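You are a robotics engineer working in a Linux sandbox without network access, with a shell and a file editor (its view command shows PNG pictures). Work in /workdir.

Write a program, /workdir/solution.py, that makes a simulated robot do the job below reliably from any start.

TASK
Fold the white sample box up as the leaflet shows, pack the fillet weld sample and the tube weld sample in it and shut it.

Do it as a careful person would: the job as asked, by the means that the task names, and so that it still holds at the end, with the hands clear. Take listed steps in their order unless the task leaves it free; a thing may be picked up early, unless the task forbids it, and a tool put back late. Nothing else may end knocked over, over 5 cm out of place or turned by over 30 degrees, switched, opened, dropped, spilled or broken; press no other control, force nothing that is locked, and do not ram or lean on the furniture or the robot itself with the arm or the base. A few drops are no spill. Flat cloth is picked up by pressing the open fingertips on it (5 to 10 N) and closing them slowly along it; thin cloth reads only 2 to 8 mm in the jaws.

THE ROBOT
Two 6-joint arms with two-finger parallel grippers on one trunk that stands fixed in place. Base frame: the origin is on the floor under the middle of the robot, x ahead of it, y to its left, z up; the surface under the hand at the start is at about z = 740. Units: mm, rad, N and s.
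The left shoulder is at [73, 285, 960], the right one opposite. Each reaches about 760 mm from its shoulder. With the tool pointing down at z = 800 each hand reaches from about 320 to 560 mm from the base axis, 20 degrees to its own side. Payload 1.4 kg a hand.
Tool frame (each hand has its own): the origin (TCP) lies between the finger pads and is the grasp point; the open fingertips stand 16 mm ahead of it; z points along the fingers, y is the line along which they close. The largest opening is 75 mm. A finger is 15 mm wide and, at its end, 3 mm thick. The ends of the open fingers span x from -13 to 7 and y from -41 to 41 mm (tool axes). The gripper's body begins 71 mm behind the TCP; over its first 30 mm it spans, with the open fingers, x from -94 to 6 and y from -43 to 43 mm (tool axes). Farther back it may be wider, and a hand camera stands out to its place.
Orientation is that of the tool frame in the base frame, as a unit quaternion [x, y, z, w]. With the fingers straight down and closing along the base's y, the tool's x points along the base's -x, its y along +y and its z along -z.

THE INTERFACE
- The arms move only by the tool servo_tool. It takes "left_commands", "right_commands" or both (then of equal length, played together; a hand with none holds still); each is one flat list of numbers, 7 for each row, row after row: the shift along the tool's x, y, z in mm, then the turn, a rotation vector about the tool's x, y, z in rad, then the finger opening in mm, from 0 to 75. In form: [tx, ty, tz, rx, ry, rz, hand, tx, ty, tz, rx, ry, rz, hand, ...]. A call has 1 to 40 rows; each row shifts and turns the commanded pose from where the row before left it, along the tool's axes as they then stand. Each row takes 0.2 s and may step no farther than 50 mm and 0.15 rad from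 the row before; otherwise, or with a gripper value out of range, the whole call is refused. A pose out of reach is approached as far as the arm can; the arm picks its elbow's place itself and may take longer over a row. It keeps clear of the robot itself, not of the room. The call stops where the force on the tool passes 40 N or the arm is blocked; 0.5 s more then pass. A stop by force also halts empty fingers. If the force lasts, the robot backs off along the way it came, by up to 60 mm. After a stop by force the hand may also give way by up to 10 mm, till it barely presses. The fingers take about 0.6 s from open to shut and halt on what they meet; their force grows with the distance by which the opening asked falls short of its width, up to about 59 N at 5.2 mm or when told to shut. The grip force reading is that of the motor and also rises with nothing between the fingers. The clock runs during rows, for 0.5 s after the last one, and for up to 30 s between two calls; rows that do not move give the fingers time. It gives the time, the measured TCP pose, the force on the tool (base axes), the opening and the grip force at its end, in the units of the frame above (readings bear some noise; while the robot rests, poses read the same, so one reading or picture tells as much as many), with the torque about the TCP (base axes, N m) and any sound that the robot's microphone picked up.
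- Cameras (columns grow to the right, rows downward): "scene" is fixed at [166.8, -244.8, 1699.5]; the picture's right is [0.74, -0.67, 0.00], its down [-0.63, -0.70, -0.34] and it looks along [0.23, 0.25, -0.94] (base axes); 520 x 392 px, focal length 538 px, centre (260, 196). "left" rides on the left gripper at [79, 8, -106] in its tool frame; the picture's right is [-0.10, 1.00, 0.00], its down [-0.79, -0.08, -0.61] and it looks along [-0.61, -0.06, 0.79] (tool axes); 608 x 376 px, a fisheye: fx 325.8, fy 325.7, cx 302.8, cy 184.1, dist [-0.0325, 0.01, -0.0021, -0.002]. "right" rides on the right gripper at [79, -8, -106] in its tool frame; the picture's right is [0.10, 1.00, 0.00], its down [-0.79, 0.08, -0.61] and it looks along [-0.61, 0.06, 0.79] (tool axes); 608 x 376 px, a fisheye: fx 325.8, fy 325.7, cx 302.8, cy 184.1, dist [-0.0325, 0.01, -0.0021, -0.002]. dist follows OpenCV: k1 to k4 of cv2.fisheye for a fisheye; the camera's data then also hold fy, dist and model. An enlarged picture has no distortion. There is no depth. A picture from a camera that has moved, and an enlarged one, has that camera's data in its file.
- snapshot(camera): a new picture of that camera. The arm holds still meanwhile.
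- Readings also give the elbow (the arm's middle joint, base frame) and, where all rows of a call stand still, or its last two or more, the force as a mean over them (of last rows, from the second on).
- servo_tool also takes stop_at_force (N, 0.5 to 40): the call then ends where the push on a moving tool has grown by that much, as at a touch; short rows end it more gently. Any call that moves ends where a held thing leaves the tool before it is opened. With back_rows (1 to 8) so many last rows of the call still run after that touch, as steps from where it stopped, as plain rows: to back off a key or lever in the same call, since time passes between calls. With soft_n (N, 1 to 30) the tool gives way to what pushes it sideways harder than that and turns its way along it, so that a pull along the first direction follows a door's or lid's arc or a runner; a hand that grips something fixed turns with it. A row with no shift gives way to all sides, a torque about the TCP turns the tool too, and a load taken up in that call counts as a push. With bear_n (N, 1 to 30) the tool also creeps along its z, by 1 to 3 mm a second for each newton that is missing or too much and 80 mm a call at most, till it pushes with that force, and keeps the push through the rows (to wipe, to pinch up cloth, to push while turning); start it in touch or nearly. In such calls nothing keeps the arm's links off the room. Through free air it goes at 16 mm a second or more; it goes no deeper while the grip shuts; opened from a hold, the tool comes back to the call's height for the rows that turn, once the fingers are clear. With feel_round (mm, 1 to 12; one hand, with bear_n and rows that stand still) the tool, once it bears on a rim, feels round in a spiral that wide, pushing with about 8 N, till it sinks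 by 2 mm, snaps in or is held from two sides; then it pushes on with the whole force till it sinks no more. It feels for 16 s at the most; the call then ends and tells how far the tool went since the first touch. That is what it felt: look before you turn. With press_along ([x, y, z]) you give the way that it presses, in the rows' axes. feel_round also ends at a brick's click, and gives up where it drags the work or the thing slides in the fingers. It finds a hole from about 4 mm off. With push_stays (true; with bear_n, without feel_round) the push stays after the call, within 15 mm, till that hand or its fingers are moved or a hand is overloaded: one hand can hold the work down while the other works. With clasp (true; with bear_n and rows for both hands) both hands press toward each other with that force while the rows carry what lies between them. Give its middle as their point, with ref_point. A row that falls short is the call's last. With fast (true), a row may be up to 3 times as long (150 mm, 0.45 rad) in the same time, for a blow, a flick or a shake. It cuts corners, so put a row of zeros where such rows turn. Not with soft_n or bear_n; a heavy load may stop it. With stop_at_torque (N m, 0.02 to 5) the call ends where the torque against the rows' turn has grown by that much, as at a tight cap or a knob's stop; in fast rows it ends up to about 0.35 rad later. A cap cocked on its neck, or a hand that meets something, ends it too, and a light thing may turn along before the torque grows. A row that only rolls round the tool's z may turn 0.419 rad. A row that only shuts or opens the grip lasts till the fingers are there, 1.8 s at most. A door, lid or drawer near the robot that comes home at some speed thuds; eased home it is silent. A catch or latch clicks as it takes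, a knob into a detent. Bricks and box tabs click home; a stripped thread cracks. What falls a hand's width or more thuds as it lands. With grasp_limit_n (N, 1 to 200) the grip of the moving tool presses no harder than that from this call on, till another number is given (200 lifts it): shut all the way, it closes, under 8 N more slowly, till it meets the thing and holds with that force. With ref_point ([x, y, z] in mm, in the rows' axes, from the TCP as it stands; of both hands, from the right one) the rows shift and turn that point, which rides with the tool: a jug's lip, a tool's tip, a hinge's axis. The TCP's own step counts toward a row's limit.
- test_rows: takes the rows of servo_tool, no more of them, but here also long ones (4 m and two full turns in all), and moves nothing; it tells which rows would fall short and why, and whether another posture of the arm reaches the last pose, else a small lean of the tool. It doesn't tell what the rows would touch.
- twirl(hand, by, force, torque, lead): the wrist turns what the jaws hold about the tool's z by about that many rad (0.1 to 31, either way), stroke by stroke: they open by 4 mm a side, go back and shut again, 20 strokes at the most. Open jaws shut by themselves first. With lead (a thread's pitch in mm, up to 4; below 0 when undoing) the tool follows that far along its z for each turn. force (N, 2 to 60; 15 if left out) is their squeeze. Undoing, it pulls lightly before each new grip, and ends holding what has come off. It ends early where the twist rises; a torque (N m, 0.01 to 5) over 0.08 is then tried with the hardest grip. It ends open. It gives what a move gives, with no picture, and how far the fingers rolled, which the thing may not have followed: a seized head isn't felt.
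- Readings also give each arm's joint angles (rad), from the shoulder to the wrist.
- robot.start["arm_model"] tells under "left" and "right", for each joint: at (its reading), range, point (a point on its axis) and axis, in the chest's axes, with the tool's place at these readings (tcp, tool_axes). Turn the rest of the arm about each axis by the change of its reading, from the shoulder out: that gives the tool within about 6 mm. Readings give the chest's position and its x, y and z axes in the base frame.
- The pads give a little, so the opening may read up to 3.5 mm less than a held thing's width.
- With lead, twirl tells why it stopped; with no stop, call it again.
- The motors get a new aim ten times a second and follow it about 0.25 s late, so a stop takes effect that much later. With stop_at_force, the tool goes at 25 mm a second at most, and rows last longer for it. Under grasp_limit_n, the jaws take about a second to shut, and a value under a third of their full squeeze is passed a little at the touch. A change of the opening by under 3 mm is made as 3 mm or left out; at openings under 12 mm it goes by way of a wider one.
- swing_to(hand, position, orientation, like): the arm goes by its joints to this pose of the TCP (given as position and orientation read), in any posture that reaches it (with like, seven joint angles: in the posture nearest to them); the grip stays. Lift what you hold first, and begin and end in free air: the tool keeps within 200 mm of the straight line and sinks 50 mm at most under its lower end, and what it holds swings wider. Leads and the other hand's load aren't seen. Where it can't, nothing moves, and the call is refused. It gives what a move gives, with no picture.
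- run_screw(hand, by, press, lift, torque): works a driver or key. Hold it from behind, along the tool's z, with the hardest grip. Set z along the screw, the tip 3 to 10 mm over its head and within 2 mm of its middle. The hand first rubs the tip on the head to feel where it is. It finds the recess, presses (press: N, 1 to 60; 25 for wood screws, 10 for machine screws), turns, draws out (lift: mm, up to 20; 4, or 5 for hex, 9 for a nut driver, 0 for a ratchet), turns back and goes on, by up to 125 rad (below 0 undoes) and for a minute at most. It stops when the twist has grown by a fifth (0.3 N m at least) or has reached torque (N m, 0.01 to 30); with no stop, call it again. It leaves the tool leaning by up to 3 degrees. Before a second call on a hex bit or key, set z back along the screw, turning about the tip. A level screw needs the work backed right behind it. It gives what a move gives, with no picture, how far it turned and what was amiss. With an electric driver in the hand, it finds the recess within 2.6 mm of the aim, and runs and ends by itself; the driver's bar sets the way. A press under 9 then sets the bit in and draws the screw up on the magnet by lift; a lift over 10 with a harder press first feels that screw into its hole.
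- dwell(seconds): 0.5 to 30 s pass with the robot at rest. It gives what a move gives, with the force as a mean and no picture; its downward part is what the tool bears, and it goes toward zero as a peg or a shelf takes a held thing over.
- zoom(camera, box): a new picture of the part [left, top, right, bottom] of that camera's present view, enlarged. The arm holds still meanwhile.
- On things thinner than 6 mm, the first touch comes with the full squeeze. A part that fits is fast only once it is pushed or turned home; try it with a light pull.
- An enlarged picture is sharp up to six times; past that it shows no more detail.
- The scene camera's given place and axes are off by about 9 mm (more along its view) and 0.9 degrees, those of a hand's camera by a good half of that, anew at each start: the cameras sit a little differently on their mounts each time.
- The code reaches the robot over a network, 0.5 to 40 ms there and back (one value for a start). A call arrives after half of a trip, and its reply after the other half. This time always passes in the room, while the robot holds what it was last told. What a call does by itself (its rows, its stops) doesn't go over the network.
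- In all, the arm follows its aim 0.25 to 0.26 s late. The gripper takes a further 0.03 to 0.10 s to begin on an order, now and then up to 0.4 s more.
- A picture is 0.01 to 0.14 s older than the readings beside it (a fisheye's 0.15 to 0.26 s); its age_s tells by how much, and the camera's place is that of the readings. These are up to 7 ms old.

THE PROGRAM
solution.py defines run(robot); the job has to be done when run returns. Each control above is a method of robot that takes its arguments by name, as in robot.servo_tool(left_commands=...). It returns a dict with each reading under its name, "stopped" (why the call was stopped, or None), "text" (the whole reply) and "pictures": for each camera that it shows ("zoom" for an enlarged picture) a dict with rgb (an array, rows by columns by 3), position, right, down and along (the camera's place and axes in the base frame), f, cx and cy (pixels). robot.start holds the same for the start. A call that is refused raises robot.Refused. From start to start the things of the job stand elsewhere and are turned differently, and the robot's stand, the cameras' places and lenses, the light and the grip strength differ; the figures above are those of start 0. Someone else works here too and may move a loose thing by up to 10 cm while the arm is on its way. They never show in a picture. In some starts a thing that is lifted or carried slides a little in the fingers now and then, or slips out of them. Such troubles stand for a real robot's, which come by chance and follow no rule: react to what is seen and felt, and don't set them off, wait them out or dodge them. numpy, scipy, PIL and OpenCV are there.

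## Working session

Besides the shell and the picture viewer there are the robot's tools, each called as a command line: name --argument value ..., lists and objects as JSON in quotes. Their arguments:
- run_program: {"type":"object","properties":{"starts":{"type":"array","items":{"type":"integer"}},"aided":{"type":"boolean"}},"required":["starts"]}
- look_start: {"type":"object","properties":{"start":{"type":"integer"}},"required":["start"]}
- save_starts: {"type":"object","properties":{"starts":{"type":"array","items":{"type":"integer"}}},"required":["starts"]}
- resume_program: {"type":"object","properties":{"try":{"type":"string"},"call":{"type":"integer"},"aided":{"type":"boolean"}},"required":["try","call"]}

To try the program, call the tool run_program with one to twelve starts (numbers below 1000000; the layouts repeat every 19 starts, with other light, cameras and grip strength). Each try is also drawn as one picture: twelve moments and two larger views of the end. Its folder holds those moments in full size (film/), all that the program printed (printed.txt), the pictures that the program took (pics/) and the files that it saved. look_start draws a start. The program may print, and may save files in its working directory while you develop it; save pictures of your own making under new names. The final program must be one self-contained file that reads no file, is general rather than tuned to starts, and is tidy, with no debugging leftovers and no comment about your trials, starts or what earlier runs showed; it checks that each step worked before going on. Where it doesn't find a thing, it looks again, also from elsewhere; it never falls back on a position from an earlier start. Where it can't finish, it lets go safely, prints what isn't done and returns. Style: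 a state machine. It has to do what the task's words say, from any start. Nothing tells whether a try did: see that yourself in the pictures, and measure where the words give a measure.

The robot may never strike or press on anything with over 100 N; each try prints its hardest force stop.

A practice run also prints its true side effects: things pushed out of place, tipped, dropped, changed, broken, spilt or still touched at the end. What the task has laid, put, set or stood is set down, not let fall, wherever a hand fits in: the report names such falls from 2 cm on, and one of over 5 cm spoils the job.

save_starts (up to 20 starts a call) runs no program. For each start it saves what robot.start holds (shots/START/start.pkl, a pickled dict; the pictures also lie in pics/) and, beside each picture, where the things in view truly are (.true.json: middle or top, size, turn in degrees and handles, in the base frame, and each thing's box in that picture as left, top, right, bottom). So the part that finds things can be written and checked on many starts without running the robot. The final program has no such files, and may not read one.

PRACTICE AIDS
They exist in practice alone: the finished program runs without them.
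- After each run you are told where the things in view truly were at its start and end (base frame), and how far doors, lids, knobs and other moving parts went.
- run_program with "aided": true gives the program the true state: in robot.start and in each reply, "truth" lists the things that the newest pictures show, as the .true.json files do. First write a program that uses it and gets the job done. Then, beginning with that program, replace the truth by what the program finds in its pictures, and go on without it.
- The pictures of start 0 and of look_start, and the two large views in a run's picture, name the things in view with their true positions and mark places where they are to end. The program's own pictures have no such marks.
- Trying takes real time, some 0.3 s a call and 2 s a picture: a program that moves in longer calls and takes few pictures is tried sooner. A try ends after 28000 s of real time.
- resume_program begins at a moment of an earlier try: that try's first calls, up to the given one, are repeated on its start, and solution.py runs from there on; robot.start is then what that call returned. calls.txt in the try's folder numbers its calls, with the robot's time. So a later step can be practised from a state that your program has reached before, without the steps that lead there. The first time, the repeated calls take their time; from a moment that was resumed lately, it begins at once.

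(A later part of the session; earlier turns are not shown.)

```bash
cd /workdir && wc -l src/*.py && cat exp21.py && cat exp19.py
```

```text
   130 src/a_base.py
   199 src/b_rig.py
    88 src/c_model.py
   235 src/d_fit.py
   171 src/dev.py
   127 src/e_table.py
   390 src/e_world.py
   123 src/f_plan.py
   586 src/g_crew.py
   297 src/h_strokes.py
   152 src/i_pack.py
   103 src/j_steps.py
   246 src/k_task.py
     9 src/l_run.py
  2856 total


def run(robot):
    task, c, w, rig = restore(robot, '106_start26/35')
    LOUD.add('all')
    task.step(task.fold_side, SIDES[0])
    rig.snap('left')


def run(robot):
    LOUD.add('shut_lid')
    task, c, w, rig = begin(robot)
    why = task.run()
    ckpt(task, 'end')
    c.retire()
    log('END t%d cpu%d' % (rig.robot.t, _time.process_time()), why, angles(rig.reply, True))
```

```bash
cd /workdir && cat src/h_strokes.py src/j_steps.py
```

```text
CREASE_MOMENT, EAR_MOMENT = 200.0, 75.0  # N mm


def grips(out, leans=((0, 0.0),), slants=((0, 0.0),)):
    """Hands and orientations that close along out: hand, R, the finger on that side, cost.

    With a lean the fingertips lead against out; with a slant they lead sideways."""
    across = cross(out, UP)
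    for hand in HANDS:
        for finger in (1, -1):
            for lean, lean_cost in leans:
                for slant, slant_cost in slants:
                    yield hand, about(across, -lean) @ about(out, slant) @ aim(-UP, finger * out), finger, lean_cost + slant_cost


def both_ways(*pairs):
    return [(0, 0.0)] + [(s * value, cost) for value, cost in pairs for s in (1, -1)]


class Flap:
    """Panels that turn about a crease on the table and are bent as far as top.

    Places to take their edge are (along the crease, from the crease to the edge, cost); spots to hold the box are (x, y, cost).
    Where other card is in the flap's way, these forces press it down at the top."""

    def __init__(self, crease, top, places, spots, forces=()):
        point, axis = PANELS[crease][1:3]
        self.crease, self.top, self.places, self.spots, self.forces = crease, top, places, spots, forces
        self.hinge, self.axis = np.array([*point, CARD / 2]), np.array([*axis, 0.0])
        self.out = cross(UP, self.axis)
        self.panels = [name for name in NAMES if moved_by(crease, name)]

    def turned(self, angle, outward, upward):
        return about(self.axis, angle) @ (outward * self.out + upward * UP)

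    def place(self, along, angle, radius, above=0.0):
        return self.hinge + along * np.abs(self.axis) + self.turned(angle, radius, above)

    def job(self, strokes):
        return Job(strokes, pressing(self.spots), self.panels, [{self.crease: angle} for angle in np.arange(self.top, 0, -25)])

    def lift_job(self, opening=32.0):
        """Gets one finger under the flat edge and takes the flap round.

        One corner of the pad lifts the cut edge a little by friction while the finger rocks, so that its other corner
        stays low and can be turned in under the card."""
        strokes = []
        across = cross(self.out, UP)
        for (hand, upright, finger, _), rock, (along, length, cost) in itertools.product(grips(self.out), (1, -1), self.places):
            def way(angle, radius, above, push, pace, yaw=10, lean=10, slant=0):
                R = about(UP, -rock * yaw) @ about(across, -lean) @ about(self.out, -rock * slant) @ upright
                place = self.place(along, angle, radius, above - CARD / 2) - rock * 4 * R @ upright.T @ across
                return Way(finger_at(place, R, opening, finger), opening, push, pace)

            def flat(reach, height, inward=0.0, upward=0.0, pace=4.0, **turn):
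                return way(0, length + reach, height, self.turned(0, -inward, upward), pace, **turn)

            first, firm = CREASE_MOMENT / length * min(1.0, 7 / length / math.radians(12)), max(4.5, 1.65 * CREASE_MOMENT / length)
            near = [flat(6, 45, slant=10), flat(4.5, 7, pace=15, slant=4)]
            edge = [flat(4.5, 0, 0, -1), flat(-1, 0, 3, -0.7)]
            walk = [flat(-1, 0, 2.5, -2.5), flat(-2, 0, firm, -2), flat(-2, 3, firm, 0, slant=10), flat(-2, 6, firm, first, slant=21),
                    flat(-2, 6, firm, first, slant=21, yaw=-3)]
            up, press, back = self.carry(length, math.degrees(17 / length), lambda *stop: way(*stop, yaw=-2, lean=11, slant=21))
            strokes.append(Stroke(hand, cost, near, edge, walk + up[:1], up[1:4], up[4:], press, back))
        return self.job(strokes)

    def push_job(self, start, opening=32.0):
        """Gets one finger behind a flap that stands off the table and takes it round."""
        strokes = []
        for (hand, R, finger, tilt_cost), (along, length, cost) in itertools.product(
                grips(self.out, ((11, 0.0), (22, 0.5)), both_ways((20, 0.5))), self.places):
            def way(angle, radius, above, push, pace):
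                return Way(finger_at(self.place(along, angle, radius, above - CARD / 2), R, opening, finger), opening, push, pace)

            up, press, back = self.carry(length, start, way)
            behind = [Way(pose(p=12 * self.out + rise * UP) @ up[0].T, opening, pace=12) for rise in (50, 0)]
            strokes.append(Stroke(hand, cost + tilt_cost, behind, up[:2], up[2:], press, back))
        return self.job(strokes)

    def carry(self, length, start, way):
        """The stops that take the flap up from an angle with a finger behind it, those that press it, and those that ease it back.

        The edge sticks to the pad at first, so the finger follows its arc till the flap is steep."""
        def stop(angle, strength, pace, force=0.0):
            radius, under = length - np.interp(angle, (65, 115), (2, 12)), np.interp(angle, (65, 115), (4, 0))
            turn, squeeze = CREASE_MOMENT / radius, np.interp(angle, (24, 65), (max(3.2, 1.65 * CREASE_MOMENT / length), 0))
            push = strength * self.turned(angle, -squeeze, turn) + self.turned(170, 0, force)
            return way(angle, radius - under * math.sin(math.radians(angle)), -under * math.cos(math.radians(angle)), push, pace)

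        top, back = self.top, rest_after(self.top) - 16
        angles = np.union1d(np.arange(start, min(top, 127), 14), np.linspace(min(top, 133), top, 3))
        up = [stop(a, 1.0, 5 if a < 50 else 8, 0.3 * max(0, a - 133) * bool(self.forces)) for a in angles]
        down = [stop(a, 0.6 * (a - back) / (top - back), 14) for a in np.linspace(top, back, 5)[1:]]
        clear = way(back, length + 8, 0, NO_PUSH, 14)
        return up, [stop(top, 0.0, 4, force) for force in self.forces], down + [clear, Way(pose(p=35 * UP) @ clear.T, clear.opening)]

    def nudge_job(self, start):
        """Shut fingers push the standing wall in from outside, so that it rests as upright as its crease lets it."""
        strokes = []
        for hand, (R, cost) in itertools.product(HANDS, zip(HOLD_TURNS[HOLD_COSTS < 1], HOLD_COSTS)):
            def way(angle, gap, force=0.0, rise=0.0, pace=6.0):
                T = against(self.place(0, angle, 22, -CARD / 2), self.turned(angle, 0, -1), R, 0.0, 0, gap)
                return Way(pose(p=rise * UP) @ T, 0.0, -force * self.out, pace)

            ways = [way(start, 14, rise=60), way(start, 14, pace=14), way(91, 0, 1.5), way(91, 0, 3), way(91, 0, 3), way(85, 10),
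                    way(85, 12, rise=60, pace=14)]
            strokes.append(Stroke(hand, cost, ways))
        return Job(strokes, pressing([(x, y, 0.0) for x in (-30, 30) for y in (-40, 0, 40, 180)]), self.panels)


def rest_after(angle):
    """Where a crease comes to rest after it was bent this far."""
    return max(0.57 * (angle - 12), 0.0)


class Ear:
    """An ear on a standing side wall, and finger poses about its crease."""

    def __init__(self, end, side):
        self.name, self.wall = f'{end} ear{side}', 'side' + side
        self.out = np.array([1.0 if side == '+' else -1.0, 0.0, 0.0])
        self.along = np.array([0.0, 1.0 if end == 'back' else -1.0, 0.0])
        self.sign = dot(cross(self.out, self.along), UP)

    def job(self, strokes, angles, *touched):
        spots = [(x, y, abs(y) / 120) for x in (-30, 30) for y in (-170, -50, 0, 50, 180) if y > -80 or angles['front'] < 10]
        return Job(strokes, pressing(spots), [self.name, *touched], [{self.name: a} for a in (45, 90, 135)])

    def turn_job(self, angles, tops=(140, 120, 100)):
        """The fingers take the ear loosely between them and turn with it."""
        strokes, wall, start = [], angles[self.wall], angles[self.name]
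        for hand, finger, (slant, slant_cost), top in itertools.product(HANDS, (1, -1), both_ways((14, 0.5), (28, 2.0)), tops):
            def way(wall, angle, opening=7.0, strength=0.0, height=36.0, pace=8.0):
                T = panel_poses({self.wall: wall, self.name: angle})[self.name]
                place = (76.5 + height) * self.out + (78.2 + 44) * self.along
                R = about(UP, slant) @ aim(-self.out, finger * UP)
                return Way(T @ finger_at(place, R), opening, T[:3, 2] * strength * EAR_MOMENT / 44, pace)

            back = rest_after(top)
            ways = [way(wall, start, 34, height=80), way(wall, start, 34, pace=12), way(87, start, pace=6)]
            ways += [way(88, a, strength=0.7) for a in np.linspace(start + 12, top, 2 + int((top - start) / 22))]
            ways += [way(88, a, strength=0.3, pace=12) for a in np.linspace(top, back, 4)[1:3]]
            ways += [way(87, back, pace=12), way(87, back, 24), way(87, back, 24, height=80, pace=14)]
            strokes.append(Stroke(hand, slant_cost + (max(tops) - top) / 12, ways))
        return self.job(strokes, angles)

    def squash_job(self, angles):
        """One finger goes round behind the half-turned ear and pinches it flat on its wall, so that it springs back square.

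        The finger's leading edge must not hang far over the ear, or it wedges on the ear's top."""
        strokes, start = [], angles[self.name]
        for hand, R, finger, cost in grips(-self.out, slants=both_ways((12, 0.5), (24, 2.0))):
            overhang = math.degrees(math.asin(R[:, 2] @ self.along)) + 25 * (R[:, 0] @ self.along > 0)
            if overhang > 30:
                continue

            def way(angle, gap=0.0, force=0.0, rise=0.0, pace=8.0, wider=0.0):
                T = panel_poses({self.wall: 90, self.name: angle})[self.name]
                place = apply(T, (76.5 + 33) * self.out + (78.2 + 35) * self.along - CARD / 2 * UP)
                pad = apply(against(place, -T[:3, 2], R, 0.0, finger, gap), TIP)
                opening = min(75.0, np.interp(angle, (100, 115, 150), (99, 92, 82)) + wider - pad @ self.out)
                push = force * T[:3, 2] * (1 if angle < 90 else np.abs(self.along))
                return Way(finger_at(pad + rise * UP, R, opening, finger), opening, push, pace)

            flat = finger_at(74.5 * self.out + 42 * self.along + 34 * UP, R)
            arc = [way(a, force=np.interp(a, (start, 130), (0.3, 1.5))) for a in np.linspace(start, 145, 6)]
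            leave = [way(a, gap, pace=10) for a, gap in ((150, 0), (125, 0), (100, 3))] + [way(84, 13, 0, rise, 10, 16) for rise in (0, 50)]
            strokes.append(Stroke(hand, cost + max(overhang - 13, 0) / 2, [way(start, 12, rise=50), way(start, 12, pace=12)] + arc[:2], arc[2:],
                                  [Way(flat, 6.5, pace=4)] + [Way(flat, 6.5)] * 4, leave))
        return self.job(strokes, angles, self.wall)


BACK_EARS, FRONT_EARS = ([Ear(end, side) for side in '+-'] for end in ('back', 'front'))
SIDES = [Flap('side' + name, 158, [(0, 58.5, 0.5), (28, 58.5, 0), (-28, 58.5, 0), (55, 58.5, 1), (-55, 58.5, 1)],
              [(-s * x, y, abs(y) / 40) for x in (5, 35) for y in (-60, -30, 0, 30, 60)], (14, 18, 22, 26)) for name, s in (('+', 1), ('-', -1))]
FRONT = Flap('front', 80, [(0, 120.5, 0), (10, 120.5, 0.5), (-10, 120.5, 0.5)], [(x, y, 0.0) for x in (-25, 0, 25) for y in (-30, 10, 45)])
WINGS = [Flap('wing' + name, 166, [(233, 50.3, 0), (214, 50.3, 0.5), (252, 50.3, 0.5)],
              [(-s * x, y, 0.0) for x in (15, 40) for y in (185, 215, 250, 280)]) for name, s in (('+', 1), ('-', -1))]
TUCK = Flap('flap', 125, [(0, 48.5, 0), (36, 48.5, 0.3), (-36, 48.5, 0.3)], [(x, y, 0.0) for x in (-35, 0, 35) for y in (180, 195)])
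PALM = np.array([-98.0, 0.0, -63.0])


def roll_job(start, curl):
    """One finger takes the front wall up and its inner wall over the ears; the other backs the wall for the pinch.

    The hand is slanted so that its palm then bears on the roll and drives the tabs into their slots."""
    strokes = []
    for hand, R, finger, cost in grips(FRONT.out, both_ways((8, 3.0)), ((22, 0.0), (-22, 0.0))):
        if R[2, 0] < 0:
            continue
        along = 48 * np.sign(R[0, 0])

        def way(y, z, opening, push=NO_PUSH, pace=8.0):
            return Way(finger_at(np.array([along, y, z]), R, opening, -finger), opening, push, pace)

        def bent(wall, inner, force, opening=66.0, off=0.0, rise=0.0, pace=6.0):
            crease = FRONT.place(0, wall, 58.3)
            edge = crease + FRONT.turned(inner, 62, 0) - [0, 7, 9]
            face = crease + FRONT.turned(inner, np.interp(inner, (105, 190, 250), (51, 48, 36)), -1.5 - np.interp(inner, (180, 270), (0, 6.7)))
            _, y, z = edge if inner < 105 else face - [0, 3 * (inner < 170), -4]
            return way(y - off, z + rise, opening or y + 84, [0, force[0], -force[1]], pace)

        def backed(wall, force=0.0, off=0.0, rise=0.0, pace=6.0):
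            place, opening = FRONT.place(along, wall, 58.3, -CARD / 2) + [0, -off, rise - 9], np.interp(wall, (70, 90), (75, 52))
            return Way(finger_at(place, about(LENGTHWISE, 13) @ R, opening, finger), opening, force * CROSSWISE, pace)

        def seated(force, opening):
            return Way(finger_at(np.array([along, -77.5, 21.5]), R), opening, -force * UP, 4, PALM)

        def pinched(opening, lean, force=0.0):
            return Way(finger_at(np.array([along, -75.0, 22.0]), about(LENGTHWISE, lean) @ R), opening, -force * UP, 4)

        over = [bent(start, start + curl, (0, 0), 66, 12, 50), bent(start, start + curl, (0, 0), 66, 12, pace=14)]
        over += [bent(a, a + curl + (a - start) / 4, (a / 55, 0)) for a in np.linspace(start, 85, 6)]
        over += [bent(92, *stop) for stop in ((115, (3, 1)), (135, (2.5, 2.5)), (155, (1.5, 3.3)), (175, (0.3, 3.8))) if stop[0] > 100 + curl]
        down = [bent(90, *stop) for stop in ((192, (0, 4)), (205, (1, 4), 0), (220, (2, 3.5), 0), (235, (2.5, 3), 0), (250, (2.5, 2), 0))]
        if curl > 90:  # The chain is rolled already, so the outer finger takes it up.
            over = [backed(start, off=12, rise=55), backed(start, off=12, pace=12)]
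            over += [backed(a, np.interp(a, (start, 90), (1, 3.8))) for a in np.linspace(start, 90, 5)]
            down = down[1:]
        seat = [seated(27, 0), seated(27, 14)]
        rock = [pinched(22, -2, 3), pinched(0, -2), pinched(0, 13)]
        strokes.append(Stroke(hand, cost, over, down, rock, seat, [seated(0, 13), way(-50, 28, 60.0), way(-50, 100, 66.0, pace=16)]))
    return Job(strokes, pressing([(x, y, 0.0) for x in (-35, 0, 35) for y in (15, 35, 52)]), ROLL + ['side+', 'side-'],
               [{'front': 90, 'top': a, 'inner': 0} for a in (0, 45, 90, 135)])


LID_PANELS = ['back', 'lid', 'wing+', 'wing-', 'flap']
RIM = 62.0
RIM_PUSH = np.array([0.0, 3.0, -14.0])


def on_lid(total, reach, above=0.0):
    """A point that rides on the lid, which has turned this far in all: first with the back wall, then on its own."""
    T = panel_poses({'back': min(total, 90), 'lid': max(total - 90, 0)})['lid']
    return apply(T, [0, 139.8 + reach, above]), T[:3, :3]


def lid_job(strokes, sweep):
    rim = pressing([(x, -78.5, abs(x) / 30) for x in (0, 25, -25)], RIM_PUSH, RIM, HOLD_TURNS[:, 1, 2] > 0.45)
    rim.later = [(0, -38, 58), (0, -30, 30)]
    return Job(strokes, rim, LID_PANELS, sweep)


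def raise_job(top=50.0):
    """Shut fingertips take the lid's far end up by friction, so far that it stays off the table."""
    strokes = []
    for hand, R, _, cost in grips(CROSSWISE, ((40, 0.0), (30, 0.5)), both_ways((8, 1.5))):
        def way(total, reach, above=0.0, inward=0.0, upward=0.0, pace=6.0):
            place, axes = on_lid(total, reach, above)
            return Way(finger_at(place, R), 0.0, axes @ [0, -inward, upward], pace)

        near = [way(0, 198, 70), way(0, 190, 14, pace=15), way(0, 167, 8, pace=8)]
        edge = [way(0, 164, 0, 0, -1), way(0, 156, 0, 2.8, -0.7)]
        walk = [way(0, 156, 0, 3.8, -0.5), way(2, 156, 0, 3.8, 0.5), way(5, 156, 0, 3.4, 1.0)]
        up = [way(a, 156, 0, 3.0, 1.0, 10) for a in np.linspace(12, top, 4)]
        back = [way(top - 14, 156, 0, 1.5, 0, 12), way(top - 28, 156, pace=12), way(top - 30, 180, pace=12), way(top - 18, 195, pace=20)]
        strokes.append(Stroke(hand, cost, near, edge, walk, [], up, [], back))
    return lid_job(strokes, [{'back': top}])


def lid_corner(angles):
    return apply(panel_poses(angles)['lid'], [0, 293, 0])


def close_job(back, lid):
    """Shut fingers get behind the raised lid, take it up by its far edge and push it over the box."""
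    strokes = []
    corner = lid_corner({'back': back, 'lid': lid})
    start = math.degrees(math.atan2(corner[2], corner[1] - 81.5))
    for hand, R, finger, cost in grips(CROSSWISE, ((45, 0.0), (35, 0.5)), both_ways((14, 0.5), (28, 2.0))):
        def under(total, inward, upward, off=(0, 0, 0), pace=12.0):
            place, axes = on_lid(total, 153.2)
            return Way(finger_at(place + off + R @ [0, 9 * finger, 20], R), 0.0, axes @ [0, -inward, upward], pace)

        def behind(total, reach, force, pace=12.0):
            place, axes = on_lid(total, reach, -4.5)
            return Way(finger_at(place, R), 0.0, force * axes[:, 2], pace)

        up = [under(start, 0, 0, (0, 48, 50)), under(start, 0, 0, (0, 30, -2), 16), under(start, 0, 0, (0, 18, -4), 6), under(start, 0.8, 0.5, (0, 0, -4))]
        up += [under(a, np.interp(a, (15, 50), (0.8, 0)), 1.0) for a in np.linspace(start + 8, max(start + 12, 62), 4)]
        if back + lid > 60:
            face = panel_poses({'back': back, 'lid': lid})['lid']
            up = [Way(finger_at(apply(face, [0, 139.8 + reach, -off]), R), 0.0, pace=12) for reach, off in ((150, 45), (120, 20), (120, 4))]
        up += [behind(*stop) for stop in ((78, 128, 1.3), (95, 118, 1.6), (110, 112, 1.6), (125, 105, 1.6), (140, 100, 1.6)) if stop[0] > back + lid + 8]
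        home = [behind(174, 104, 2.5, 6), behind(181, 108, 2.5, 3)]
        strokes.append(Stroke(hand, cost, up, [behind(a, 100, 1.8, 4) for a in (154, 158, 163, 170)], home,
                              [behind(176, 108, 0, 6), Way(pose(p=60 * UP) @ home[-1].T, 0.0)]))
    return lid_job(strokes, [{'back': 90, 'lid': a} for a in (30, 50)])


def tucking(hold, y, z, force=0.0, pace=6.0):
    """The stop at which the hand that held the rim bears on an upright face above it."""
    place = np.array([apply(hold.T, TIP)[0], y, z])
    return Way(against(place, -CROSSWISE, hold.T[:3, :3], 0.0, 0), 0.0, force * CROSSWISE, pace)


def play(crew, job):
    stroke = crew.prepare(job)
    crew.perform(stroke.hand, stroke.ways)


def squash(crew, job):
    """Pinches an ear on its wall, unless the finger sticks on the way round it."""
    stroke = crew.prepare(job)
    hand, (near, arc, pinch, leave) = stroke.hand, stroke.phases
    crew.perform(hand, near)
    if np.linalg.norm(crew.guide(hand, arc, within=9, most=3)[:2]) < 16:
        crew.perform(hand, pinch)
    crew.perform(hand, leave)


def take_round(crew, hand, rise, up, press, back):
    crew.guide(hand, rise)
    crew.perform(hand, up)
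    crew.press(hand, press)
    crew.perform(hand, back)


def push(crew, job):
    """Takes a flap round that stands off the table."""
    stroke = crew.prepare(job)
    crew.perform(stroke.hand, stroke.phases[0])
    take_round(crew, stroke.hand, *stroke.phases[1:])
    return True


def lift(crew, job):
    """Takes a flat flap up by its edge; False if the finger did not get under it."""
    stroke = crew.prepare(job)
    hand, (near, edge, walk, rise, *others) = stroke.hand, stroke.phases
    crew.perform(hand, near)
    crew.rig.settle(hand)
    crew.perform(hand, edge[:1])
    early = np.clip(-crew.lack(hand, edge[0])[2] - 1, 0, 5)  # How much sooner than reckoned the finger met the table.
    edge, walk, rise = ([way.higher(early) for way in ways] for ways in (edge, walk, rise))
    crew.creep(hand, edge[1])
    for way in walk:
        crew.perform(hand, [way])
    under = np.linalg.norm(crew.lack(hand, walk[-1])) < 16
    if under:
        take_round(crew, hand, rise, *others)
    else:
        crew.perform(hand, [Way(pose(p=40 * UP) @ walk[-1].T, walk[-1].opening, pace=14)])
    return under


def roll(crew, job):
    """Rolls the front wall over the ears and works it down till both tabs have clicked; False if it jams."""
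    stroke = crew.prepare(job)
    hand, (over, down, rock, seat, leave), rig = stroke.hand, stroke.phases, crew.rig
    clicks = rig.clicks + 2
    crew.perform(hand, over)
    if any(crew.guide(hand, [way], most=8.0)[2] < -14 for way in down):
        crew.perform(hand, [over[-1], Way(pose(p=60 * UP) @ over[-1].T, over[-1].opening, pace=10)])
        return False
    for turn in range(12):
        crew.perform(hand, rock[:2], rest=3, grasp_limit_n=200)
        if rig.width[hand] > 12.5 and turn % 3 < 2:  # The tabs stand on the floor: the inner finger has to lift them along.
            crew.perform(hand, rock[2:], rest=5)
            crew.perform(hand, [Way(way.T, rig.width[hand] + 4, pace=4) for way in rock[:0:-1]])
        else:
            for squeeze in (200, 28, 14, 9, 5, 3, 0):  # The pinch keeps the tabs over their slots as it lets the palm through.
                if rig.clicks < clicks:
                    crew.perform(hand, [seat[squeeze == 0]], rest=3, grasp_limit_n=squeeze or 3)
        if rig.clicks >= clicks:
            break
    crew.perform(hand, leave, grasp_limit_n=200)
    return rig.clicks >= clicks


def tuck(crew, hand, down, hold, force):
    """Lowers the lid while the hand that held the rim bends the flap in; True if the flap's edge has passed the rim."""
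    crew.guide(hand, down[:1], within=4)
    crew.perform(hold.hand, [tucking(hold, -80, 90, 1.0), tucking(hold, -61, 89, force)], rest=3)
    for way, (y, z) in zip(down[1:], ((-61, 79), (-63, 70), (-69, 69))):
        crew.together({hand: way, hold.hand: tucking(hold, y, z, force, 4)})
    inside = crew.lack(hand, down[-1])[2] > -9
    if not inside:
        crew.perform(hand, down[:1])
    crew.perform(hold.hand, [tucking(hold, -95, 76), tucking(hold, -108, 94, pace=10)])
    return inside


def shut(crew, job):
    """One hand brings the lid over and presses it home once the other has tucked the flap in; False if the flap stays out."""
    stroke = crew.prepare(job)
    hand, (up, down, home, leave), hold = stroke.hand, stroke.phases, crew.hold
    crew.perform(hand, up)
    crew.hold = None
    crew.rig.move(hold.hand, Way(hold.anchor, 0.0))
    crew.perform(hold.hand, [tucking(hold, -78, 72, pace=4), tucking(hold, -108, 94, pace=10)])
    inside = any(tuck(crew, hand, down, hold, force) for force in (3.2, 4.2, 5.2))
    crew.perform(hold.hand, [tucking(hold, -115, 120, pace=20)])
    if inside:
        crew.guide(hand, home, within=3)
    crew.perform(hand, leave if inside else up[::-1][:5])
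    return inside
```

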